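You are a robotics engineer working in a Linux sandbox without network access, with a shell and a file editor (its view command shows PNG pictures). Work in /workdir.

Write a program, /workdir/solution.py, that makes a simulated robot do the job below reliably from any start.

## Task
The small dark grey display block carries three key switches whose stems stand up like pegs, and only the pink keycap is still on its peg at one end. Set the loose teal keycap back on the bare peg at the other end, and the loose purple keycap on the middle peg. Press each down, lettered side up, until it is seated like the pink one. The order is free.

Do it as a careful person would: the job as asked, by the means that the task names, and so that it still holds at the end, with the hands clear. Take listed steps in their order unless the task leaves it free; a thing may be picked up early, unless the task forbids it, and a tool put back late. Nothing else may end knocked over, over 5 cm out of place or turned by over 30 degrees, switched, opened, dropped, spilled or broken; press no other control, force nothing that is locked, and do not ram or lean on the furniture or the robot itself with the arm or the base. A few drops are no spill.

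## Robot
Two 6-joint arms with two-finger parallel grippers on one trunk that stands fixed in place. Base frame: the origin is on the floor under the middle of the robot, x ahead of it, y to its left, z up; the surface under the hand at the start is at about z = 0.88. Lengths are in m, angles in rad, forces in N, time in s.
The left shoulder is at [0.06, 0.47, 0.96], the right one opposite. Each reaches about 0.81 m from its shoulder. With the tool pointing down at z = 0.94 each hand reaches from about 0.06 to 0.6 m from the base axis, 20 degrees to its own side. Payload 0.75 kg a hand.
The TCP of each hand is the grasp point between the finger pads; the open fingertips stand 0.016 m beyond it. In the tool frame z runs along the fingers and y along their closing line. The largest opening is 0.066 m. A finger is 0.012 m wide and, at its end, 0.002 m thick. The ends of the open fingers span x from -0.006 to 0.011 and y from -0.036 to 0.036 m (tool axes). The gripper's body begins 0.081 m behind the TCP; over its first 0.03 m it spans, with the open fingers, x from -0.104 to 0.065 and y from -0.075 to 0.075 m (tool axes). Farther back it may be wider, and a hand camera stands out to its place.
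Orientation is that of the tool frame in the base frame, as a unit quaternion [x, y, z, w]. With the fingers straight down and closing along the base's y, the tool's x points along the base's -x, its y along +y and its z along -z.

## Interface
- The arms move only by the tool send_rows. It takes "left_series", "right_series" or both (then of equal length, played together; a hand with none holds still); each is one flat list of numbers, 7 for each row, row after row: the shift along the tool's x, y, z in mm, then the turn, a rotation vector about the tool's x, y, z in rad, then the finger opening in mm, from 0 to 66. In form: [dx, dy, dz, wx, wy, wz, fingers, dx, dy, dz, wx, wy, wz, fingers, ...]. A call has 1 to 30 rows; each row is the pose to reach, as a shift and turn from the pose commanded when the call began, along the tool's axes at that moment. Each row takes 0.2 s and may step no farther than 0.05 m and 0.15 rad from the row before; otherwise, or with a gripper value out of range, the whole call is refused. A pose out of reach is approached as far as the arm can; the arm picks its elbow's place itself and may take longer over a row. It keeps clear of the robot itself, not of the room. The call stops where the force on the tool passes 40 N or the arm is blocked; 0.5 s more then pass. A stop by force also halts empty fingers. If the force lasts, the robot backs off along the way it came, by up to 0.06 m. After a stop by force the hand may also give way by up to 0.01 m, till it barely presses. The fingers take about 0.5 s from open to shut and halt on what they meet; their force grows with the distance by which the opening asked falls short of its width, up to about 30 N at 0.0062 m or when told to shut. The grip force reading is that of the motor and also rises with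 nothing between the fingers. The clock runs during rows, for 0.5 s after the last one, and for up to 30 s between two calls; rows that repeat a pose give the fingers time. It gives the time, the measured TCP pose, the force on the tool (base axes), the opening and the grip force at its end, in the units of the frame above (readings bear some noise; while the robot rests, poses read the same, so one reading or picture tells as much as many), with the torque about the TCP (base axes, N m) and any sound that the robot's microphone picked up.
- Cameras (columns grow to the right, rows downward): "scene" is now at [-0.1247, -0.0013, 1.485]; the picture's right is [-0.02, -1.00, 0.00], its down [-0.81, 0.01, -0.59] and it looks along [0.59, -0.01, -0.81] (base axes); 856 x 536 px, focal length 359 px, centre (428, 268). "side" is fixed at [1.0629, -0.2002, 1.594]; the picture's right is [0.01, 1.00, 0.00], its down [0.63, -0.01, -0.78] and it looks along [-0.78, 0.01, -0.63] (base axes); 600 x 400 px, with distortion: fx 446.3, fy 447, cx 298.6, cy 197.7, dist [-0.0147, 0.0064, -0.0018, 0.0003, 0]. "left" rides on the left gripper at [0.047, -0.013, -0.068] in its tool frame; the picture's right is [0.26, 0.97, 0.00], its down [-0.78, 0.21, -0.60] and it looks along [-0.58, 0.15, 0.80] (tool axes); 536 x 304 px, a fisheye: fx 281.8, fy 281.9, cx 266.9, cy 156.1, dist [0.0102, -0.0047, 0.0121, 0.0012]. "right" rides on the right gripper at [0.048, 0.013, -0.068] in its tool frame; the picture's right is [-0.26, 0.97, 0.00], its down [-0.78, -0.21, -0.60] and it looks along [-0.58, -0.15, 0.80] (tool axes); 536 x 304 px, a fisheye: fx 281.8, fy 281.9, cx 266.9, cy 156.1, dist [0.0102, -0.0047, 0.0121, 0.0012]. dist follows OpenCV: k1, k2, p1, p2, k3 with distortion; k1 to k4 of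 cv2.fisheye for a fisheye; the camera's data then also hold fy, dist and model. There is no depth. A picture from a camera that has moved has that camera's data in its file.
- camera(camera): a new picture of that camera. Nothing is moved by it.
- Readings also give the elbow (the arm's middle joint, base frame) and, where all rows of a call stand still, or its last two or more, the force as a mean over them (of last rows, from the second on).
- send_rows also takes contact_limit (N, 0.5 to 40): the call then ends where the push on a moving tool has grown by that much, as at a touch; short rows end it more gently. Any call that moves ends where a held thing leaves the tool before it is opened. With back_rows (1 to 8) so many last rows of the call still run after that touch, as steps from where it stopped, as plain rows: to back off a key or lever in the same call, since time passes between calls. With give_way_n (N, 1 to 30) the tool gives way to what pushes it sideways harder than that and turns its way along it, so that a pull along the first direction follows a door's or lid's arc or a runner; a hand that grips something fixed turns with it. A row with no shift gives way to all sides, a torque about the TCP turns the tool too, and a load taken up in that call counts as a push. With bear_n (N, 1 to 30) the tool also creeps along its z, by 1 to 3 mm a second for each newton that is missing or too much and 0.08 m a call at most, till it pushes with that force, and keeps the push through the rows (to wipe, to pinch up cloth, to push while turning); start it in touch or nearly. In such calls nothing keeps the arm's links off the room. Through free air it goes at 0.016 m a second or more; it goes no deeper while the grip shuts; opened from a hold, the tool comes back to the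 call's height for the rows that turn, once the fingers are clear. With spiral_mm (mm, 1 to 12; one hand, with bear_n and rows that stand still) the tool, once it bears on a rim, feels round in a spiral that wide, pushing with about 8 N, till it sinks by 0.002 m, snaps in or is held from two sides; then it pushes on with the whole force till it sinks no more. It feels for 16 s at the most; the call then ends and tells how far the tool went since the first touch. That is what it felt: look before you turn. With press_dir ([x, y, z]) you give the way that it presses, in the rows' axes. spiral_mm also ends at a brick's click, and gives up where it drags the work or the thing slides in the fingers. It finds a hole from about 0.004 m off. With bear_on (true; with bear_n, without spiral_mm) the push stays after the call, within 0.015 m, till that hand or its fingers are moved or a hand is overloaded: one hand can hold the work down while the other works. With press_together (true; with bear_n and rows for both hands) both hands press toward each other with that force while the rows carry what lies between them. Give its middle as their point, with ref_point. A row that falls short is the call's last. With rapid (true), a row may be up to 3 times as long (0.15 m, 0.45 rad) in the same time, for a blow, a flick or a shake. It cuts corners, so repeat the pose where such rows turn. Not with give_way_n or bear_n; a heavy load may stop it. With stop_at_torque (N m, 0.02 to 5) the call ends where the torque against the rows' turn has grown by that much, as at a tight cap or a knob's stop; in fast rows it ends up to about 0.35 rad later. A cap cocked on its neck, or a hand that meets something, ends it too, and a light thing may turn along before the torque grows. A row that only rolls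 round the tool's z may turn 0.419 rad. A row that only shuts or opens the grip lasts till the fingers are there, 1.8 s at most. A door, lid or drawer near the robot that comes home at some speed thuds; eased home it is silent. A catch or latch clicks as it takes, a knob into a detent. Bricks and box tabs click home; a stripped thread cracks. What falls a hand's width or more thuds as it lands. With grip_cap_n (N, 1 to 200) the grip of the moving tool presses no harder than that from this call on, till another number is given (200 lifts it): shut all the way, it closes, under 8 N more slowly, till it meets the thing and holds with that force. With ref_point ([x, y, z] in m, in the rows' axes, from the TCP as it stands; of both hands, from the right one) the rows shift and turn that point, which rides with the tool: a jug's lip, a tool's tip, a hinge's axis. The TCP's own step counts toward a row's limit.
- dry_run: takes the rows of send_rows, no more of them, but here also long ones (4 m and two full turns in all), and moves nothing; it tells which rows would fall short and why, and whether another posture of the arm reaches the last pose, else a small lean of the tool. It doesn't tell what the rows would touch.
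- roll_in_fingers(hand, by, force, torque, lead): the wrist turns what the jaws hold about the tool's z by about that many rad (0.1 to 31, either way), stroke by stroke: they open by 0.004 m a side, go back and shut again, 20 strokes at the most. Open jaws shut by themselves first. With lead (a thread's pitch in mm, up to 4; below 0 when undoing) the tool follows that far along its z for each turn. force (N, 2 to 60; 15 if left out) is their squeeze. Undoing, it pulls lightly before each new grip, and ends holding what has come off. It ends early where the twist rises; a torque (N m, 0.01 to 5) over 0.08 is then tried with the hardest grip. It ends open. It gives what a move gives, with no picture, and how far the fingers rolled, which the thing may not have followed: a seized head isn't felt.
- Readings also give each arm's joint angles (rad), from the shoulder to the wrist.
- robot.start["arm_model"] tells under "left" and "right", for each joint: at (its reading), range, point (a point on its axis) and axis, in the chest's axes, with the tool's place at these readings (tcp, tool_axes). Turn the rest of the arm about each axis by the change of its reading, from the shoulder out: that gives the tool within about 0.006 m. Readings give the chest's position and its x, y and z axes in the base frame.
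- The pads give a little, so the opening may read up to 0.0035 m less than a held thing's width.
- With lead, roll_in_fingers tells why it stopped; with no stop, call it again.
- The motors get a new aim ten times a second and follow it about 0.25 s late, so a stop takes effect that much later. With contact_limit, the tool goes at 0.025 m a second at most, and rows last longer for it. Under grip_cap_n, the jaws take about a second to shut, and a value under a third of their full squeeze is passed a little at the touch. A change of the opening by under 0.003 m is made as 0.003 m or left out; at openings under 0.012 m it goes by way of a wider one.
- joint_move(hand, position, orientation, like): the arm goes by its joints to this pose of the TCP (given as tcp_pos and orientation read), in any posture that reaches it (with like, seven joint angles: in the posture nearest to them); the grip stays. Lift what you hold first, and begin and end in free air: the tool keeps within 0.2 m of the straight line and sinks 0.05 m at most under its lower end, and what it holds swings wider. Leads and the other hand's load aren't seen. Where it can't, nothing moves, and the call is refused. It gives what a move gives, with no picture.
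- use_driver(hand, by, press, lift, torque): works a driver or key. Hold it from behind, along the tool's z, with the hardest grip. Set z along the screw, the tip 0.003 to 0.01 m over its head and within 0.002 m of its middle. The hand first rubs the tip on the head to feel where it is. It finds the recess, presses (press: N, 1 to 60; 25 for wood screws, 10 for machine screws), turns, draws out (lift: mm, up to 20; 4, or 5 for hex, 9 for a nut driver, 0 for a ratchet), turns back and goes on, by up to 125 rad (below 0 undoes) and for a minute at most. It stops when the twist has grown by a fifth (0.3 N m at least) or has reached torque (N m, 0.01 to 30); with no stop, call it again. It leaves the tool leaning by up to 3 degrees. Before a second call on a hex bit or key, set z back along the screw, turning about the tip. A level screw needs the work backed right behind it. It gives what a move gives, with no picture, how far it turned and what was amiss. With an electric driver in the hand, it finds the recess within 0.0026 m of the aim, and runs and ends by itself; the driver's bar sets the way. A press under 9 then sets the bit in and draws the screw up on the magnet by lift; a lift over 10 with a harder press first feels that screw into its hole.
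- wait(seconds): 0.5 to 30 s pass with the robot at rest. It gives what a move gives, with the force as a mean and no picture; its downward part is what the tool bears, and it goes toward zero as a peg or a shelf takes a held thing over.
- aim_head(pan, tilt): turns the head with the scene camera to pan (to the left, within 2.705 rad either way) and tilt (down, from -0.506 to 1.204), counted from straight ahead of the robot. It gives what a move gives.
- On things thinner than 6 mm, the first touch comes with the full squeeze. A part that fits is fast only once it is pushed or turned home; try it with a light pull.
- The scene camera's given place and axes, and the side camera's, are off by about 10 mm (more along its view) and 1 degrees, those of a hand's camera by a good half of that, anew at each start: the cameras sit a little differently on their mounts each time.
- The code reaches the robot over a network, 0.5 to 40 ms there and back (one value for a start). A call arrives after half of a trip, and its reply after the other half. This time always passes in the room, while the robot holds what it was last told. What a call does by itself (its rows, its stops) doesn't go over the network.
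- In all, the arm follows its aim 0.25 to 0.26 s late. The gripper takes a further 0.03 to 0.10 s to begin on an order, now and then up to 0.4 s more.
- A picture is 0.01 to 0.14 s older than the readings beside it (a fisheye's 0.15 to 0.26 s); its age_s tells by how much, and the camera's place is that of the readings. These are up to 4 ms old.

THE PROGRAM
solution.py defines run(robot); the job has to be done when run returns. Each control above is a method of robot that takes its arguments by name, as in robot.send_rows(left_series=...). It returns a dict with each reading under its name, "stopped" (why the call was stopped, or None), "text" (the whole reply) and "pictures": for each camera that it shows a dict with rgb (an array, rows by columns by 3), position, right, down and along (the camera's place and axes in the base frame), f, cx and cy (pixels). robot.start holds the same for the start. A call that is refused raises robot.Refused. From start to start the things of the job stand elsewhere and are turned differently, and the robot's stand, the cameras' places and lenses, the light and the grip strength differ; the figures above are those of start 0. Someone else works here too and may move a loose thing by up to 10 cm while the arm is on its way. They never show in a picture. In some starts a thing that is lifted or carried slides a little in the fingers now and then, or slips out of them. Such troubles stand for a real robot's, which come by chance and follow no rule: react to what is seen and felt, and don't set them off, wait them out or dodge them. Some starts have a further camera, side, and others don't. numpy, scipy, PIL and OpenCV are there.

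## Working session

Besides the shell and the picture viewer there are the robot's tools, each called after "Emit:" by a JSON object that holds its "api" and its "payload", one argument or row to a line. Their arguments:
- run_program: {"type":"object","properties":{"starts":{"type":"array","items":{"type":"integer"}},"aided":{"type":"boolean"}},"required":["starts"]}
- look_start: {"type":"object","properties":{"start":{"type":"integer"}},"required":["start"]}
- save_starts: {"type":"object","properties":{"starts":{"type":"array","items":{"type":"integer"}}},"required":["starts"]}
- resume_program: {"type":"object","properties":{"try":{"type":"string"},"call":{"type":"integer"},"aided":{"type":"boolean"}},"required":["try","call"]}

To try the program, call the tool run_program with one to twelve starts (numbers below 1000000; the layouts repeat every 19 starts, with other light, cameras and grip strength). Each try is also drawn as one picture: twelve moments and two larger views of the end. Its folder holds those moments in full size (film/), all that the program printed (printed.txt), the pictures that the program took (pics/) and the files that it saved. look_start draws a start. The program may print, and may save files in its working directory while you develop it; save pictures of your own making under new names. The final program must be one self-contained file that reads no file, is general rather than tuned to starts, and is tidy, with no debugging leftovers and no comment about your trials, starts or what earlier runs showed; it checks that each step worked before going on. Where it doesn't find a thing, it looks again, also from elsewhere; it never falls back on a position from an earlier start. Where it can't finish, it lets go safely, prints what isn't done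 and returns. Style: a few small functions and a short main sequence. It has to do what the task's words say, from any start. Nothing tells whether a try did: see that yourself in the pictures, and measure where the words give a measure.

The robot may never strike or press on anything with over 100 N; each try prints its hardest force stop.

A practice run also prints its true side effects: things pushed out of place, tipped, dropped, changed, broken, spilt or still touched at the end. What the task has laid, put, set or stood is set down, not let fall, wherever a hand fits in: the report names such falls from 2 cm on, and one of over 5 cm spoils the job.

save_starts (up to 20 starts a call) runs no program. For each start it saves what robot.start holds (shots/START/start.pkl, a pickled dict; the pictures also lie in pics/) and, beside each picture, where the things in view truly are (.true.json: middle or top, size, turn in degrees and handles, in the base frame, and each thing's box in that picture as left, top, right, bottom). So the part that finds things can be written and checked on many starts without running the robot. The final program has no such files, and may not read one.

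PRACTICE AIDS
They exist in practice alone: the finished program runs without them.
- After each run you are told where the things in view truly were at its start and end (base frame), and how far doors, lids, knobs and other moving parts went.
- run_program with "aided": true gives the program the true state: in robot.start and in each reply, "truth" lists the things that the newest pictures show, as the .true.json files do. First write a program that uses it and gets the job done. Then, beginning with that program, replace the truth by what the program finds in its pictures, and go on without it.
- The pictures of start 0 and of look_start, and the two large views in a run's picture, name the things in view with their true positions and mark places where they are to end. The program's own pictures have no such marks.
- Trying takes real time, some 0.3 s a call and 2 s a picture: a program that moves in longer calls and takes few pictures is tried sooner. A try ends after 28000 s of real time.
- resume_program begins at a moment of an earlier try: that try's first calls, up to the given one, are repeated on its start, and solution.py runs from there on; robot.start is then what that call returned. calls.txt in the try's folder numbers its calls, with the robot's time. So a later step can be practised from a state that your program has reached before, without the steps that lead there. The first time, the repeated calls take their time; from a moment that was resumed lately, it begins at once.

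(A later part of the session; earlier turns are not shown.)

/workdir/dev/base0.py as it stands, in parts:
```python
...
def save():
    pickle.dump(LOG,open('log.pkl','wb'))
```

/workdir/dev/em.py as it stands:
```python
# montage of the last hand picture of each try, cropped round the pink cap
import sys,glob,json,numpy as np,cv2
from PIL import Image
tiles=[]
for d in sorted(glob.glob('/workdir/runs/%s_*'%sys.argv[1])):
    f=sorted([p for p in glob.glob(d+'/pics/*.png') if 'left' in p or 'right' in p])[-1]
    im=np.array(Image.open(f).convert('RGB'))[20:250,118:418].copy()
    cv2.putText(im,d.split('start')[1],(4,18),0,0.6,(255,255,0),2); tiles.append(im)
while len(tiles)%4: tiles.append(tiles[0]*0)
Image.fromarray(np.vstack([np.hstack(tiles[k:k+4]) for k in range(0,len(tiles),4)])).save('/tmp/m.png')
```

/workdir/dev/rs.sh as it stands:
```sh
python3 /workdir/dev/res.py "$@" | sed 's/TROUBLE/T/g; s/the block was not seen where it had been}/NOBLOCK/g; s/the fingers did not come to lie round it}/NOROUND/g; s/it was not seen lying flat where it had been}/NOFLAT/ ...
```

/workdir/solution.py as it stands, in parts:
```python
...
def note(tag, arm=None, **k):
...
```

Emit:
{"api": "run_program", "payload": {
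  "starts": [307,308,309,310,311,312,313,304,323,319,317,320]
}}

```text
start 307: the program ran to its end; ended at 156 s after 105 calls; force stops 0; side effects: none; picture: runs/038_start307/film.png
truly, at the start (base frame, m): keycap display block middle [0.312, -0.003, 0.893], turned -163.0 degrees; keycap middle [0.281, -0.013, 0.911], turned -163.0 degrees; keycap middle [0.4, 0.15, 0.884], turned -90.0 degrees; keycap middle [0.38, -0.07, 0.884], turned -90.0 degrees; divider strip middle [0.65, 0.193, 0.881], turned -91.0 degrees; red test key middle [0.55, -0.386, 0.915], slid to -0.0 (shut 0.0, open 0.004); yellow test key middle [0.55, -0.41, 0.915], slid to -0.0 (shut 0.0, open 0.004)
truly, at the end (base frame, m): keycap display block middle [0.313, -0.001, 0.893], turned -162.0 degrees; red test key middle [0.55, -0.386, 0.915], slid to -0.0 (shut 0.0, open 0.004); yellow test key middle [0.55, -0.41, 0.915], slid to -0.0 (shut 0.0, open 0.004); green test key middle [0.55, -0.434, 0.915], slid to -0.0 (shut 0.0, open 0.004); blue test key middle [0.55, -0.458, 0.915], slid to -0.0 (shut 0.0, open 0.004); key tester middle [0.58, -0.43, 0.894], turned -90.0 degrees; key tester switch middle [0.598, -0.474, 0.908], turned to 9.0 degrees (shut 9.0, open -9.0); red-stem key switch middle [0.547, -0.565, 0.892], turned -66.0 degrees; aluminium offcut middle [0.502, 0.615, 0.881], turned -26.0 degrees; five-light frame plate middle [0.664, 0.391, 0.882], turned -91.0 degrees; brown-stem key switch middle [0.547, -0.597, 0.892], turned -96.0 degrees; red-stem key switch middle [0.585, -0.562, 0.892], turned -91.0 degrees; keycap middle [0.343, 0.009, 0.911], turned -162.0 degrees; switch tray middle [0.565, -0.6, 0.889], turned -88.0 degrees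; keycap middle [0.313, -0.001, 0.911], turned -162.0 degrees; brown-stem key switch middle [0.584, -0.6, 0.892], turned -66.0 degrees
truly, parts that move: red test key slides from 0 (shut) to 4 (open) mm: -0 at the start, -0 to -0 on the way, -0 at the end; yellow test key slides from 0 (shut) to 4 (open) mm: -0 at the start, -0 to -0 on the way, -0 at the end; green test key slides from 0 (shut) to 4 (open) mm: -0 at the start, -0 to -0 on the way, -0 at the end; blue test key slides from 0 (shut) to 4 (open) mm: -0 at the start, -0 to -0 on the way, -0 at the end; key tester switch turns from 9 (shut) to -9 (open) degrees: 9 at the start, 9 to 9 on the way, 9 at the end

start 308: the program ran to its end; ended at 770 s after 482 calls; force stops 0; side effects: none; picture: runs/038_start308/film.png
truly, at the start (base frame, m): keycap display block middle [0.478, 0.11, 0.893], turned 67.0 degrees; keycap middle [0.38, -0.07, 0.884], turned -90.0 degrees; keycap middle [0.4, 0.15, 0.884], turned -90.0 degrees; keycap middle [0.491, 0.139, 0.911], turned 67.0 degrees; divider strip middle [0.65, 0.193, 0.881], turned -91.0 degrees; five-light frame plate middle [0.664, 0.39, 0.882], turned -91.0 degrees; red test key middle [0.55, -0.386, 0.915], slid to -0.0 (shut 0.0, open 0.004)
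truly, at the end (base frame, m): keycap display block middle [0.478, 0.11, 0.893], turned 67.0 degrees; red test key middle [0.55, -0.386, 0.915], slid to -0.0 (shut 0.0, open 0.004); yellow test key middle [0.55, -0.41, 0.915], slid to -0.0 (shut 0.0, open 0.004); green test key middle [0.55, -0.434, 0.915], slid to -0.0 (shut 0.0, open 0.004); blue test key middle [0.55, -0.458, 0.915], slid to -0.0 (shut 0.0, open 0.004); key tester middle [0.58, -0.43, 0.894], turned -90.0 degrees; keycap middle [0.491, 0.139, 0.911], turned 67.0 degrees; key tester switch middle [0.598, -0.474, 0.908], turned to 9.0 degrees (shut 9.0, open -9.0); keycap middle [0.478, 0.11, 0.911], turned 67.0 degrees; red-stem key switch middle [0.547, -0.565, 0.892], turned -66.0 degrees; keycap middle [0.466, 0.08, 0.911], turned 68.0 degrees; aluminium offcut middle [0.502, 0.615, 0.881], turned -26.0 degrees; five-light frame plate middle [0.664, 0.39, 0.882], turned -91.0 degrees; red-stem key switch middle [0.584, -0.562, 0.892], turned -91.0 degrees; switch tray middle [0.565, -0.6, 0.889], turned -88.0 degrees; divider strip middle [0.65, 0.193, 0.881], turned -91.0 degrees
truly, parts that move: red test key slides from 0 (shut) to 4 (open) mm: -0 at the start, -0 to -0 on the way, -0 at the end; yellow test key slides from 0 (shut) to 4 (open) mm: -0 at the start, -0 to -0 on the way, -0 at the end; green test key slides from 0 (shut) to 4 (open) mm: -0 at the start, -0 to -0 on the way, -0 at the end; blue test key slides from 0 (shut) to 4 (open) mm: -0 at the start, -0 to -0 on the way, -0 at the end; key tester switch turns from 9 (shut) to -9 (open) degrees: 9 at the start, 9 to 9 on the way, 9 at the end
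Trouble with the teal cap: stopped in row 26 (left hand): the held thing left the tool; the commanded pose is now the measured one.
Trouble with the teal cap: stopped in row 23 (left hand): the held thing left the tool; the commanded pose is now the measured one.
Trouble with the teal cap: stopped in row 4 (left hand): the held thing left the tool; the commanded pose is now the measured one.

start 309: the program ran to its end; ended at 157 s after 103 calls; force stops 0; side effects: none; picture: runs/038_start309/film.png
truly, at the start (base frame, m): keycap display block middle [0.295, 0.033, 0.893], turned -64.0 degrees; keycap middle [0.38, -0.12, 0.884], turned -90.0 degrees; keycap middle [0.309, 0.004, 0.911], turned -64.0 degrees; keycap middle [0.4, 0.1, 0.884], turned -90.0 degrees; red test key middle [0.55, -0.436, 0.915], slid to -0.0 (shut 0.0, open 0.004); yellow test key middle [0.55, -0.46, 0.915], slid to -0.0 (shut 0.0, open 0.004); short base plate middle [0.707, -0.185, 0.881], turned -91.0 degrees; green test key middle [0.55, -0.484, 0.915], slid to -0.0 (shut 0.0, open 0.004); number-pad switch plate middle [0.7, -0.006, 0.881], turned -89.0 degrees; blue test key middle [0.55, -0.508, 0.915], slid to -0.0 (shut 0.0, open 0.004); key tester middle [0.58, -0.48, 0.894], turned -90.0 degrees
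truly, at the end (base frame, m): keycap display block middle [0.296, 0.033, 0.893], turned -65.0 degrees; red test key middle [0.55, -0.436, 0.915], slid to -0.0 (shut 0.0, open 0.004); yellow test key middle [0.55, -0.46, 0.915], slid to -0.0 (shut 0.0, open 0.004); green test key middle [0.55, -0.484, 0.915], slid to -0.0 (shut 0.0, open 0.004); blue test key middle [0.55, -0.508, 0.915], slid to -0.0 (shut 0.0, open 0.004); key tester middle [0.58, -0.48, 0.894], turned -90.0 degrees; keycap middle [0.282, 0.062, 0.911], turned -64.0 degrees; key tester switch middle [0.598, -0.524, 0.908], turned to 9.0 degrees (shut 9.0, open -9.0); keycap middle [0.296, 0.033, 0.911], turned -65.0 degrees; five-light frame plate middle [0.664, 0.341, 0.882], turned -91.0 degrees; keycap middle [0.309, 0.004, 0.911], turned -65.0 degrees; red-stem key switch middle [0.585, -0.612, 0.892], turned -91.0 degrees; switch tray middle [0.565, -0.65, 0.889], turned -88.0 degrees; finished parts tray middle [0.57, 0.65, 0.89], turned -87.0 degrees; divider strip middle [0.65, 0.143, 0.881], turned -91.0 degrees; blue-stem key switch middle [0.546, -0.69, 0.892], turned -71.0 degrees
truly, parts that move: red test key slides from 0 (shut) to 4 (open) mm: -0 at the start, -0 to -0 on the way, -0 at the end; yellow test key slides from 0 (shut) to 4 (open) mm: -0 at the start, -0 to -0 on the way, -0 at the end; green test key slides from 0 (shut) to 4 (open) mm: -0 at the start, -0 to -0 on the way, -0 at the end; blue test key slides from 0 (shut) to 4 (open) mm: -0 at the start, -0 to -0 on the way, -0 at the end; key tester switch turns from 9 (shut) to -9 (open) degrees: 9 at the start, 9 to 9 on the way, 9 at the end

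start 310: the program ran to its end; ended at 168 s after 114 calls; force stops 0; side effects: none; picture: runs/038_start310/film.png
truly, at the start (base frame, m): keycap display block middle [0.274, 0.002, 0.893], turned -33.0 degrees; keycap middle [0.4, 0.15, 0.884], turned -90.0 degrees; keycap middle [0.301, -0.016, 0.911], turned -33.0 degrees; keycap middle [0.38, -0.07, 0.884], turned -90.0 degrees; divider strip middle [0.65, 0.193, 0.881], turned -91.0 degrees; number-pad switch plate middle [0.7, 0.044, 0.881], turned -89.0 degrees; five-light frame plate middle [0.664, 0.39, 0.882], turned -91.0 degrees; red test key middle [0.55, -0.386, 0.915], slid to -0.0 (shut 0.0, open 0.004)
truly, at the end (base frame, m): keycap display block middle [0.275, 0.003, 0.893], turned -33.0 degrees; red test key middle [0.55, -0.386, 0.915], slid to -0.0 (shut 0.0, open 0.004); yellow test key middle [0.55, -0.41, 0.915], slid to -0.0 (shut 0.0, open 0.004); green test key middle [0.55, -0.434, 0.915], slid to -0.0 (shut 0.0, open 0.004); blue test key middle [0.55, -0.458, 0.915], slid to -0.0 (shut 0.0, open 0.004); key tester middle [0.58, -0.43, 0.894], turned -90.0 degrees; key tester switch middle [0.598, -0.474, 0.908], turned to 9.0 degrees (shut 9.0, open -9.0); red-stem key switch middle [0.547, -0.565, 0.892], turned -66.0 degrees; aluminium offcut middle [0.502, 0.615, 0.881], turned -26.0 degrees; five-light frame plate middle [0.664, 0.39, 0.882], turned -91.0 degrees; red-stem key switch middle [0.584, -0.562, 0.892], turned -91.0 degrees; keycap middle [0.301, -0.015, 0.911], turned -33.0 degrees; keycap middle [0.248, 0.02, 0.911], turned -34.0 degrees; switch tray middle [0.565, -0.6, 0.889], turned -88.0 degrees; brown-stem key switch middle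 [0.584, -0.6, 0.892], turned -66.0 degrees; keycap middle [0.275, 0.003, 0.911], turned -33.0 degrees
truly, parts that move: red test key slides from 0 (shut) to 4 (open) mm: -0 at the start, -0 to -0 on the way, -0 at the end; yellow test key slides from 0 (shut) to 4 (open) mm: -0 at the start, -0 to -0 on the way, -0 at the end; green test key slides from 0 (shut) to 4 (open) mm: -0 at the start, -0 to -0 on the way, -0 at the end; blue test key slides from 0 (shut) to 4 (open) mm: -0 at the start, -0 to -0 on the way, -0 at the end; key tester switch turns from 9 (shut) to -9 (open) degrees: 9 at the start, 9 to 9 on the way, 9 at the end

start 311: the program ran to its end; ended at 191 s after 113 calls; force stops 0; side effects: none; picture: runs/038_start311/film.png
truly, at the start (base frame, m): keycap display block middle [0.274, 0.13, 0.893], turned 83.0 degrees; keycap middle [0.38, -0.02, 0.884], turned -90.0 degrees; keycap middle [0.4, 0.2, 0.884], turned -90.0 degrees; keycap middle [0.278, 0.162, 0.911], turned 83.0 degrees; five-light frame plate middle [0.664, 0.441, 0.882], turned -91.0 degrees; divider strip middle [0.65, 0.243, 0.881], turned -91.0 degrees; aluminium offcut middle [0.502, 0.665, 0.881], turned -26.0 degrees; red test key middle [0.55, -0.336, 0.915], slid to -0.0 (shut 0.0, open 0.004); number-pad switch plate middle [0.7, 0.094, 0.881], turned -89.0 degrees; yellow test key middle [0.55, -0.36, 0.915], slid to -0.0 (shut 0.0, open 0.004)
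truly, at the end (base frame, m): keycap display block middle [0.274, 0.131, 0.893], turned 84.0 degrees; keycap middle [0.278, 0.163, 0.911], turned 84.0 degrees; yellow test key middle [0.55, -0.36, 0.915], slid to -0.0 (shut 0.0, open 0.004); green test key middle [0.55, -0.384, 0.915], slid to -0.0 (shut 0.0, open 0.004); red test key middle [0.55, -0.336, 0.915], slid to -0.0 (shut 0.0, open 0.004); blue test key middle [0.55, -0.408, 0.915], slid to -0.0 (shut 0.0, open 0.004); keycap middle [0.274, 0.131, 0.911], turned 83.0 degrees; key tester middle [0.58, -0.38, 0.894], turned -90.0 degrees; keycap middle [0.271, 0.099, 0.911], turned 83.0 degrees; key tester switch middle [0.598, -0.424, 0.908], turned to 9.0 degrees (shut 9.0, open -9.0); red-stem key switch middle [0.547, -0.515, 0.892], turned -66.0 degrees; brown-stem key switch middle [0.547, -0.547, 0.892], turned -96.0 degrees; red-stem key switch middle [0.585, -0.512, 0.892], turned -91.0 degrees; switch tray middle [0.565, -0.55, 0.889], turned -88.0 degrees; blue-stem key switch middle [0.546, -0.59, 0.892], turned -71.0 degrees; brown-stem key switch middle [0.584, -0.55, 0.892], turned -66.0 degrees
truly, parts that move: red test key slides from 0 (shut) to 4 (open) mm: -0 at the start, -0 to -0 on the way, -0 at the end; yellow test key slides from 0 (shut) to 4 (open) mm: -0 at the start, -0 to -0 on the way, -0 at the end; green test key slides from 0 (shut) to 4 (open) mm: -0 at the start, -0 to -0 on the way, -0 at the end; blue test key slides from 0 (shut) to 4 (open) mm: -0 at the start, -0 to -0 on the way, -0 at the end; key tester switch turns from 9 (shut) to -9 (open) degrees: 9 at the start, 9 to 9 on the way, 9 at the end

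start 312: the program ran to its end; ended at 272 s after 171 calls; force stops 0; side effects: none; picture: runs/038_start312/film.png
truly, at the start (base frame, m): keycap display block middle [0.281, 0.079, 0.893], turned 106.0 degrees; keycap middle [0.38, -0.07, 0.884], turned -90.0 degrees; keycap middle [0.272, 0.11, 0.911], turned 106.0 degrees; keycap middle [0.4, 0.15, 0.884], turned -90.0 degrees; divider strip middle [0.65, 0.193, 0.881], turned -91.0 degrees
truly, at the end (base frame, m): keycap display block middle [0.282, 0.077, 0.893], turned 107.0 degrees; red test key middle [0.55, -0.386, 0.915], slid to -0.0 (shut 0.0, open 0.004); yellow test key middle [0.55, -0.41, 0.915], slid to -0.0 (shut 0.0, open 0.004); green test key middle [0.55, -0.434, 0.915], slid to -0.0 (shut 0.0, open 0.004); blue test key middle [0.55, -0.458, 0.915], slid to -0.0 (shut 0.0, open 0.004); keycap middle [0.273, 0.108, 0.911], turned 107.0 degrees; key tester middle [0.58, -0.43, 0.894], turned -90.0 degrees; keycap middle [0.282, 0.077, 0.911], turned 108.0 degrees; key tester switch middle [0.598, -0.474, 0.908], turned to 9.0 degrees (shut 9.0, open -9.0); red-stem key switch middle [0.547, -0.565, 0.892], turned -66.0 degrees; aluminium offcut middle [0.502, 0.615, 0.881], turned -26.0 degrees; keycap middle [0.291, 0.046, 0.911], turned 106.0 degrees; five-light frame plate middle [0.664, 0.39, 0.882], turned -91.0 degrees; red-stem key switch middle [0.584, -0.562, 0.892], turned -91.0 degrees; switch tray middle [0.565, -0.6, 0.889], turned -88.0 degrees; brown-stem key switch middle [0.584, -0.6, 0.892], turned -66.0 degrees
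truly, parts that move: red test key slides from 0 (shut) to 4 (open) mm: -0 at the start, -0 to -0 on the way, -0 at the end; yellow test key slides from 0 (shut) to 4 (open) mm: -0 at the start, -0 to -0 on the way, -0 at the end; green test key slides from 0 (shut) to 4 (open) mm: -0 at the start, -0 to -0 on the way, -0 at the end; blue test key slides from 0 (shut) to 4 (open) mm: -0 at the start, -0 to -0 on the way, -0 at the end; key tester switch turns from 9 (shut) to -9 (open) degrees: 9 at the start, 9 to 9 on the way, 9 at the end

start 313: the program ran to its end; ended at 219 s after 137 calls; force stops 0; side effects: none; picture: runs/038_start313/film.png
truly, at the start (base frame, m): keycap display block middle [0.431, 0.024, 0.893], turned -54.0 degrees; keycap middle [0.38, -0.12, 0.884], turned -90.0 degrees; keycap middle [0.45, -0.002, 0.911], turned -54.0 degrees; keycap middle [0.4, 0.1, 0.884], turned -90.0 degrees; red test key middle [0.55, -0.436, 0.915], slid to -0.0 (shut 0.0, open 0.004); short base plate middle [0.707, -0.186, 0.881], turned -91.0 degrees; number-pad switch plate middle [0.7, -0.006, 0.881], turned -89.0 degrees; yellow test key middle [0.55, -0.46, 0.915], slid to -0.0 (shut 0.0, open 0.004); green test key middle [0.55, -0.484, 0.915], slid to -0.0 (shut 0.0, open 0.004)
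truly, at the end (base frame, m): keycap display block middle [0.43, 0.024, 0.893], turned -54.0 degrees; red test key middle [0.55, -0.436, 0.915], slid to -0.0 (shut 0.0, open 0.004); yellow test key middle [0.55, -0.46, 0.915], slid to -0.0 (shut 0.0, open 0.004); green test key middle [0.55, -0.484, 0.915], slid to -0.0 (shut 0.0, open 0.004); blue test key middle [0.55, -0.508, 0.915], slid to -0.0 (shut 0.0, open 0.004); aluminium offcut middle [0.502, 0.565, 0.881], turned -26.0 degrees; key tester middle [0.58, -0.48, 0.894], turned -90.0 degrees; key tester switch middle [0.598, -0.524, 0.908], turned to 9.0 degrees (shut 9.0, open -9.0); keycap middle [0.411, 0.05, 0.911], turned -55.0 degrees; five-light frame plate middle [0.664, 0.34, 0.882], turned -91.0 degrees; keycap middle [0.43, 0.024, 0.911], turned -56.0 degrees; brown-stem key switch middle [0.547, -0.648, 0.892], turned -96.0 degrees; keycap middle [0.449, -0.002, 0.911], turned -54.0 degrees; finished parts tray middle [0.57, 0.65, 0.89], turned -87.0 degrees; switch tray middle [0.565, -0.65, 0.889], turned -88.0 degrees; divider strip middle [0.65, 0.143, 0.881], turned -91.0 degrees
truly, parts that move: red test key slides from 0 (shut) to 4 (open) mm: -0 at the start, -0 to -0 on the way, -0 at the end; yellow test key slides from 0 (shut) to 4 (open) mm: -0 at the start, -0 to -0 on the way, -0 at the end; green test key slides from 0 (shut) to 4 (open) mm: -0 at the start, -0 to -0 on the way, -0 at the end; blue test key slides from 0 (shut) to 4 (open) mm: -0 at the start, -0 to -0 on the way, -0 at the end; key tester switch turns from 9 (shut) to -9 (open) degrees: 9 at the start, 9 to 9 on the way, 9 at the end

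start 304: the program ran to its end; ended at 191 s after 118 calls; force stops 0; side effects: none; picture: runs/038_start304/film.png
truly, at the start (base frame, m): keycap display block middle [0.481, 0.041, 0.893], turned -86.0 degrees; index card middle [0.43, -0.85, 0.88], turned -86.0 degrees; keycap middle [0.45, 0.2, 0.884], turned -90.0 degrees; blue-stem key switch middle [0.596, -0.59, 0.892], turned -71.0 degrees; keycap middle [0.483, 0.009, 0.911], turned -86.0 degrees; keycap middle [0.43, -0.02, 0.884], turned -90.0 degrees; brown-stem key switch middle [0.597, -0.547, 0.892], turned -96.0 degrees; red-stem key switch middle [0.597, -0.515, 0.892], turned -66.0 degrees; switch tray middle [0.615, -0.55, 0.889], turned -88.0 degrees; blue-stem key switch middle [0.635, -0.587, 0.892], turned -69.0 degrees; brown-stem key switch middle [0.634, -0.55, 0.892], turned -66.0 degrees; red-stem key switch middle [0.635, -0.512, 0.892], turned -91.0 degrees; ink pad middle [0.404, -1.01, 0.887], turned -90.0 degrees; parts scale middle [0.65, -0.86, 0.889], turned -90.0 degrees; blue test key middle [0.6, -0.408, 0.915], slid to -0.0 (shut 0.0, open 0.004); ink pad lid middle [0.477, -1.01, 0.882], turned to 180.0 degrees (shut 0.0, open 180.0)
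truly, at the end (base frame, m): keycap display block middle [0.481, 0.042, 0.893], turned -86.0 degrees; yellow test key middle [0.6, -0.36, 0.915], slid to -0.0 (shut 0.0, open 0.004); green test key middle [0.6, -0.384, 0.915], slid to -0.0 (shut 0.0, open 0.004); red test key middle [0.6, -0.336, 0.915], slid to -0.0 (shut 0.0, open 0.004); blue test key middle [0.6, -0.408, 0.915], slid to -0.0 (shut 0.0, open 0.004); key tester middle [0.63, -0.38, 0.894], turned -90.0 degrees; red-stem key switch middle [0.597, -0.515, 0.892], turned -66.0 degrees; key tester switch middle [0.648, -0.424, 0.908], turned to 9.0 degrees (shut 9.0, open -9.0); keycap middle [0.478, 0.073, 0.911], turned -86.0 degrees; brown-stem key switch middle [0.597, -0.547, 0.892], turned -96.0 degrees; red-stem key switch middle [0.635, -0.512, 0.892], turned -91.0 degrees; switch tray middle [0.615, -0.55, 0.889], turned -88.0 degrees; keycap middle [0.481, 0.042, 0.911], turned -86.0 degrees; blue-stem key switch middle [0.596, -0.59, 0.892], turned -71.0 degrees; brown-stem key switch middle [0.634, -0.55, 0.892], turned -66.0 degrees; blue-stem key switch middle [0.635, -0.587, 0.892], turned -69.0 degrees
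truly, parts that move: blue test key slides from 0 (shut) to 4 (open) mm: -0 at the start, -0 to -0 on the way, -0 at the end; ink pad lid turns from 0 (shut) to 180 (open) degrees: 180 at the start, 180 to 180 on the way, 180 at the end; green test key slides from 0 (shut) to 4 (open) mm: -0 at the start, -0 to -0 on the way, -0 at the end; yellow test key slides from 0 (shut) to 4 (open) mm: -0 at the start, -0 to -0 on the way, -0 at the end; red test key slides from 0 (shut) to 4 (open) mm: -0 at the start, -0 to -0 on the way, -0 at the end; key tester switch turns from 9 (shut) to -9 (open) degrees: 9 at the start, 9 to 9 on the way, 9 at the end

start 323: the program ran to its end; ended at 214 s after 134 calls; force stops 0; side effects: none; picture: runs/038_start323/film.png
truly, at the start (base frame, m): keycap display block middle [0.481, 0.041, 0.893], turned -86.0 degrees; keycap middle [0.45, 0.2, 0.884], turned -90.0 degrees; keycap middle [0.43, -0.02, 0.884], turned -90.0 degrees; keycap middle [0.483, 0.009, 0.911], turned -86.0 degrees; divider strip middle [0.7, 0.243, 0.881], turned -91.0 degrees; five-light frame plate middle [0.714, 0.44, 0.882], turned -91.0 degrees; red test key middle [0.6, -0.336, 0.915], slid to -0.0 (shut 0.0, open 0.004); number-pad switch plate middle [0.75, 0.094, 0.881], turned -89.0 degrees
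truly, at the end (base frame, m): keycap display block middle [0.481, 0.041, 0.893], turned -86.0 degrees; yellow test key middle [0.6, -0.36, 0.915], slid to -0.0 (shut 0.0, open 0.004); green test key middle [0.6, -0.384, 0.915], slid to -0.0 (shut 0.0, open 0.004); red test key middle [0.6, -0.336, 0.915], slid to -0.0 (shut 0.0, open 0.004); blue test key middle [0.6, -0.408, 0.915], slid to -0.0 (shut 0.0, open 0.004); key tester middle [0.63, -0.38, 0.894], turned -90.0 degrees; red-stem key switch middle [0.597, -0.515, 0.892], turned -66.0 degrees; key tester switch middle [0.648, -0.424, 0.908], turned to 9.0 degrees (shut 9.0, open -9.0); keycap middle [0.479, 0.073, 0.911], turned -87.0 degrees; brown-stem key switch middle [0.597, -0.548, 0.892], turned -96.0 degrees; red-stem key switch middle [0.635, -0.512, 0.892], turned -91.0 degrees; switch tray middle [0.615, -0.55, 0.889], turned -88.0 degrees; keycap middle [0.481, 0.041, 0.911], turned -84.0 degrees; blue-stem key switch middle [0.596, -0.59, 0.892], turned -71.0 degrees; brown-stem key switch middle [0.634, -0.55, 0.892], turned -66.0 degrees; keycap middle [0.483, 0.009, 0.911], turned -86.0 degrees
truly, parts that move: red test key slides from 0 (shut) to 4 (open) mm: -0 at the start, -0 to -0 on the way, -0 at the end; yellow test key slides from 0 (shut) to 4 (open) mm: -0 at the start, -0 to -0 on the way, -0 at the end; green test key slides from 0 (shut) to 4 (open) mm: -0 at the start, -0 to -0 on the way, -0 at the end; blue test key slides from 0 (shut) to 4 (open) mm: -0 at the start, -0 to -0 on the way, -0 at the end; key tester switch turns from 9 (shut) to -9 (open) degrees: 9 at the start, 9 to 9 on the way, 9 at the end

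start 319: the program ran to its end; ended at 269 s after 166 calls; force stops 0; side effects: none; picture: runs/038_start319/film.png
truly, at the start (base frame, m): keycap display block middle [0.438, 0.04, 0.893], turned 176.0 degrees; keycap middle [0.406, 0.042, 0.911], turned 176.0 degrees; keycap middle [0.4, 0.1, 0.884], turned -90.0 degrees; keycap middle [0.38, -0.12, 0.884], turned -90.0 degrees; divider strip middle [0.65, 0.143, 0.881], turned -91.0 degrees; red test key middle [0.55, -0.436, 0.915], slid to -0.0 (shut 0.0, open 0.004); yellow test key middle [0.55, -0.46, 0.915], slid to -0.0 (shut 0.0, open 0.004); five-light frame plate middle [0.664, 0.341, 0.882], turned -91.0 degrees; number-pad switch plate middle [0.7, -0.006, 0.881], turned -89.0 degrees; green test key middle [0.55, -0.484, 0.915], slid to -0.0 (shut 0.0, open 0.004); short base plate middle [0.707, -0.185, 0.881], turned -91.0 degrees; blue test key middle [0.55, -0.508, 0.915], slid to -0.0 (shut 0.0, open 0.004); key tester middle [0.58, -0.48, 0.894], turned -90.0 degrees
truly, at the end (base frame, m): keycap display block middle [0.438, 0.041, 0.893], turned 176.0 degrees; red test key middle [0.55, -0.436, 0.915], slid to -0.0 (shut 0.0, open 0.004); yellow test key middle [0.55, -0.46, 0.915], slid to -0.0 (shut 0.0, open 0.004); green test key middle [0.55, -0.484, 0.915], slid to -0.0 (shut 0.0, open 0.004); blue test key middle [0.55, -0.508, 0.915], slid to -0.0 (shut 0.0, open 0.004); aluminium offcut middle [0.502, 0.565, 0.881], turned -26.0 degrees; key tester middle [0.58, -0.48, 0.894], turned -90.0 degrees; key tester switch middle [0.598, -0.524, 0.908], turned to 9.0 degrees (shut 9.0, open -9.0); five-light frame plate middle [0.664, 0.341, 0.882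], turned -91.0 degrees; keycap middle [0.406, 0.043, 0.911], turned 176.0 degrees; keycap middle [0.438, 0.041, 0.911], turned 176.0 degrees; keycap middle [0.47, 0.039, 0.911], turned 175.0 degrees; finished parts tray middle [0.57, 0.65, 0.89], turned -87.0 degrees; switch tray middle [0.565, -0.65, 0.889], turned -88.0 degrees; divider strip middle [0.65, 0.143, 0.881], turned -91.0 degrees; blue-stem key switch middle [0.546, -0.69, 0.892], turned -71.0 degrees
truly, parts that move: red test key slides from 0 (shut) to 4 (open) mm: -0 at the start, -0 to -0 on the way, -0 at the end; yellow test key slides from 0 (shut) to 4 (open) mm: -0 at the start, -0 to -0 on the way, -0 at the end; green test key slides from 0 (shut) to 4 (open) mm: -0 at the start, -0 to -0 on the way, -0 at the end; blue test key slides from 0 (shut) to 4 (open) mm: -0 at the start, -0 to -0 on the way, -0 at the end; key tester switch turns from 9 (shut) to -9 (open) degrees: 9 at the start, 9 to 9 on the way, 9 at the end

start 317: the program ran to its end; ended at 187 s after 115 calls; force stops 0; side effects: none; picture: runs/038_start317/film.png
truly, at the start (base frame, m): keycap display block middle [0.462, 0.068, 0.893], turned -58.0 degrees; keycap middle [0.38, -0.07, 0.884], turned -90.0 degrees; keycap middle [0.4, 0.15, 0.884], turned -90.0 degrees; keycap middle [0.479, 0.041, 0.911], turned -58.0 degrees; red test key middle [0.55, -0.386, 0.915], slid to -0.0 (shut 0.0, open 0.004); divider strip middle [0.65, 0.193, 0.881], turned -91.0 degrees
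truly, at the end (base frame, m): keycap display block middle [0.463, 0.067, 0.893], turned -58.0 degrees; red test key middle [0.55, -0.386, 0.915], slid to -0.0 (shut 0.0, open 0.004); yellow test key middle [0.55, -0.41, 0.915], slid to -0.0 (shut 0.0, open 0.004); green test key middle [0.55, -0.434, 0.915], slid to -0.0 (shut 0.0, open 0.004); blue test key middle [0.55, -0.458, 0.915], slid to -0.0 (shut 0.0, open 0.004); key tester middle [0.58, -0.43, 0.894], turned -90.0 degrees; key tester switch middle [0.598, -0.474, 0.908], turned to 9.0 degrees (shut 9.0, open -9.0); keycap middle [0.446, 0.094, 0.911], turned -58.0 degrees; red-stem key switch middle [0.547, -0.565, 0.892], turned -66.0 degrees; aluminium offcut middle [0.502, 0.615, 0.881], turned -26.0 degrees; keycap middle [0.463, 0.067, 0.911], turned -58.0 degrees; five-light frame plate middle [0.664, 0.39, 0.882], turned -91.0 degrees; red-stem key switch middle [0.584, -0.562, 0.892], turned -91.0 degrees; switch tray middle [0.565, -0.6, 0.889], turned -88.0 degrees; keycap middle [0.48, 0.04, 0.911], turned -58.0 degrees; blue-stem key switch middle [0.546, -0.64, 0.892], turned -71.0 degrees
truly, parts that move: red test key slides from 0 (shut) to 4 (open) mm: -0 at the start, -0 to -0 on the way, -0 at the end; yellow test key slides from 0 (shut) to 4 (open) mm: -0 at the start, -0 to -0 on the way, -0 at the end; green test key slides from 0 (shut) to 4 (open) mm: -0 at the start, -0 to -0 on the way, -0 at the end; key tester switch turns from 9 (shut) to -9 (open) degrees: 9 at the start, 9 to 9 on the way, 9 at the end; blue test key slides from 0 (shut) to 4 (open) mm: -0 at the start, -0 to -0 on the way, -0 at the end

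start 320: the program ran to its end; ended at 301 s after 187 calls; force stops 0; side effects: none; picture: runs/038_start320/film.png
truly, at the start (base frame, m): keycap display block middle [0.273, 0.003, 0.893], turned 178.0 degrees; keycap middle [0.241, 0.004, 0.911], turned 178.0 degrees; keycap middle [0.38, -0.07, 0.884], turned -90.0 degrees; keycap middle [0.4, 0.15, 0.884], turned -90.0 degrees; red test key middle [0.55, -0.386, 0.915], slid to -0.0 (shut 0.0, open 0.004)
truly, at the end (base frame, m): keycap display block middle [0.273, 0.002, 0.893], turned 178.0 degrees; red test key middle [0.55, -0.386, 0.915], slid to -0.0 (shut 0.0, open 0.004); yellow test key middle [0.55, -0.41, 0.915], slid to -0.0 (shut 0.0, open 0.004); green test key middle [0.55, -0.434, 0.915], slid to -0.0 (shut 0.0, open 0.004); blue test key middle [0.55, -0.458, 0.915], slid to -0.0 (shut 0.0, open 0.004); key tester middle [0.58, -0.43, 0.894], turned -90.0 degrees; key tester switch middle [0.598, -0.474, 0.908], turned to 9.0 degrees (shut 9.0, open -9.0); red-stem key switch middle [0.547, -0.565, 0.892], turned -66.0 degrees; aluminium offcut middle [0.502, 0.615, 0.881], turned -26.0 degrees; five-light frame plate middle [0.664, 0.391, 0.882], turned -91.0 degrees; red-stem key switch middle [0.585, -0.562, 0.892], turned -91.0 degrees; switch tray middle [0.565, -0.6, 0.889], turned -88.0 degrees; brown-stem key switch middle [0.584, -0.6, 0.892], turned -66.0 degrees; keycap middle [0.305, 0.001, 0.911], turned 178.0 degrees; keycap middle [0.273, 0.002, 0.911], turned 177.0 degrees; keycap middle [0.241, 0.003, 0.911], turned 178.0 degrees
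truly, parts that move: red test key slides from 0 (shut) to 4 (open) mm: -0 at the start, -0 to -0 on the way, -0 at the end; yellow test key slides from 0 (shut) to 4 (open) mm: -0 at the start, -0 to -0 on the way, -0 at the end; green test key slides from 0 (shut) to 4 (open) mm: -0 at the start, -0 to -0 on the way, -0 at the end; key tester switch turns from 9 (shut) to -9 (open) degrees: 9 at the start, 9 to 9 on the way, 9 at the end; blue test key slides from 0 (shut) to 4 (open) mm: -0 at the start, -0 to -0 on the way, -0 at the end
Trouble with the purple cap: stopped in row 16 (right hand): the held thing left the tool; the commanded pose is now the measured one.
```

```bash
cd /workdir/dev && sh rs.sh 038 | cut -c1-620; python3 em.py 038
```

```text
038_start304 | 12:l c3.4 l16 S(p6,a3,F10) chk 0.95 0.93 0.1/0.7 | 100:l c11.4 l24 S(p4,a2,F10) chk 0.9 0.93 0.1/0.4
038_start307 | 12:l c0.3 l4 S(p4,a4,F10) chk 0.9 0.87 0.2/0.8 | 83:r c1.1 l4 S(p5,a2,F10) chk 0.86 0.98 0.9/0.9
038_start308 | 12:l c2.5 l8 T@45 row 26 SLIP  | 60:l c2.1 l36 ROLL | 118:l c1.0 l24 ROLL | 162:l c2.8 l8 T@201 row 23 SLIP  | 210:r c1.7 l12 relay | 253:l c1.2 l8 S(p3,a2,F10) chk 0.85 0.8 1.8/0.9 locate[4,34,9] | 321:l c1.1 l0 relay | 374:l c1.1 l-20 ROLL | 422:l c5.5 l16 T@468 row 4 SLIP  locate[-24,0,25] | 493:l c6.8 l16 relay | 541:l c6.4 l16 S(p4,a3,F10) chk 0.93 0.92 0.3/1.7
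038_start309 | 12:l c0.6 l0 S(p4,a3,F10) chk 0.9 0.84 2.3/5.2 | 77:r c1.7 l12 S(p4,a3,F10) chk 0.92 0.91 0.2/1.4
038_start310 | 12:l c0.9 l0 S(p5,a2,F10) chk 0.88 0.94 1.3/1.3 | 78:r c0.1 l0 S(p4,a4,F10) chk 0.85 0.94 1.3/0.6
038_start311 | 13:l c1.0 l0 S(p4,a2,F10) chk 0.91 0.9 0.6/1.3 | 77:l c5.1 l-12 S(p4,a2,F10) chk 0.95 0.95 0.6/1.6
038_start312 | 13:l c0.7 l0 S(p4,a3,F10) chk 0.87 0.93 0.8/1.7 | 77:r c0.2 l0 relay | 137:l c1.1 l8 S(p5,a4,F10) chk 0.86 0.92 0.5/1.7
038_start313 locate[-79,19,2] | 29:l c1.5 l8 S(p4,a3,F10) chk 0.89 0.89 0.9/1.2 | 106:r c6.7 l24 S(p4,a4,F10) chk 0.86 0.91 0.5/2.2
038_start317 | 12:l c0.9 l4 S(p4,a3,F10) chk 0.9 0.92 0.4/0.3 | 87:l c8.2 l24 S(p4,a3,F10) chk 0.87 0.86 0.4/0.7
038_start319 | 12:l c7.6 l24 S(p4,a3,F10) chk 0.88 0.86 0.9/1.8 | 87:r c0.3 l4 relay | 138:l c3.0 l16 S(p5,a4,F10) chk 0.85 0.75 0.8/0.9
038_start320 | 12:l c0.3 l0 S(p3,a2,F10) chk 0.79 0.91 0.1/0.4 | 65:r c1.0 l0 T@102 row 16 SLIP  | 120:r c1.1 l24 ROLL | 168:r c1.0 l0 S(p5,a2,F10) chk 0.74 0.78 1.6/0.9
038_start323 | 12:l c2.8 l12 S(p4,a3,F10) chk 0.9 0.86 0.9/1.2 locate[57,-55,1] | 99:l c10.9 l-28 S(p4,a4,F5) chk 0.83 0.74 0.1/1.3
```

View /tmp/m.png

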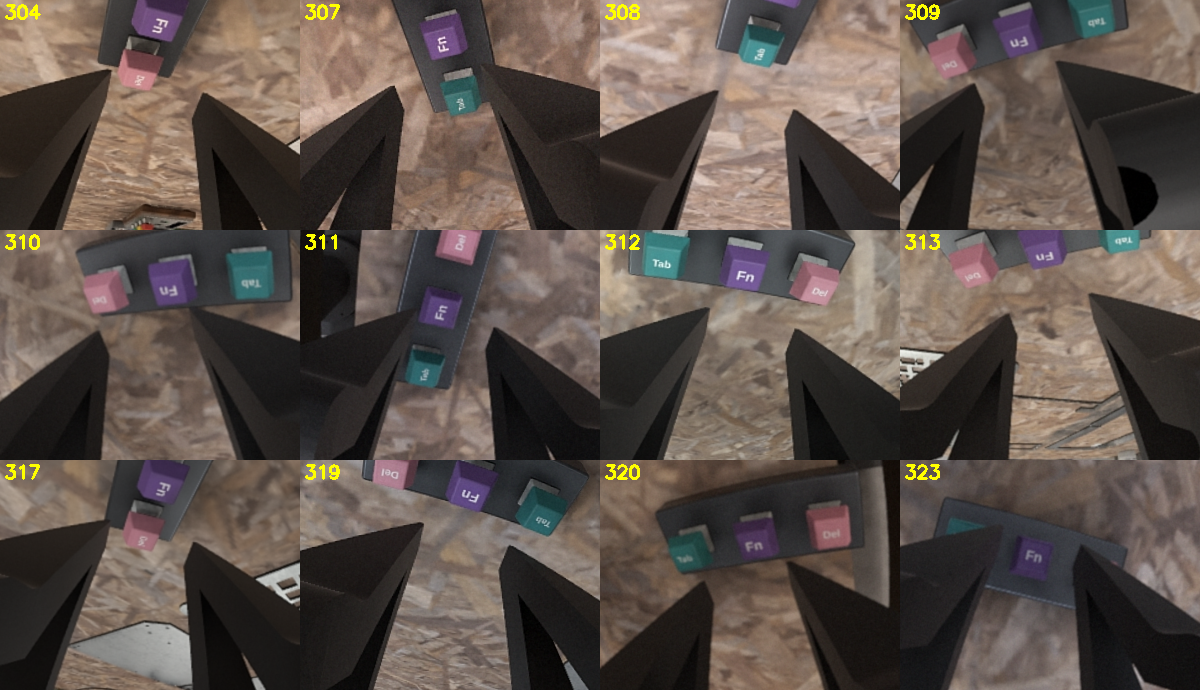

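```bash
cd /workdir/dev && python3 - <<'E'
import glob
from PIL import Image
f=sorted([p for p in glob.glob('/workdir/runs/038_start307/pics/*.png') if 'left' in p or 'right' in p])[-1]
a=Image.open(f).convert('RGB'); b=Image.open('/workdir/runs/038_start307/film.png').convert('RGB').crop((0,600,1280,1000))
m=Image.new('RGB',(1280,704)); m.paste(a,(0,0)); m.paste(b,(0,304)); m.save('/tmp/m.png')
E
sh b.sh final; grep -c "note(\|# dev\|pickle\|open(" ../solution.py; diff v37/solution.py ../solution.py; mkdir -p v39 && cp vis.py find.py arm.py plan.py job.py ../solution.py v39/
```

```text
1215 solution.py
0
1207a1208,1209
>             if troubles[colour]:
>                 print(f'Trouble with the {colour} cap: {troubles[colour]}.')
```

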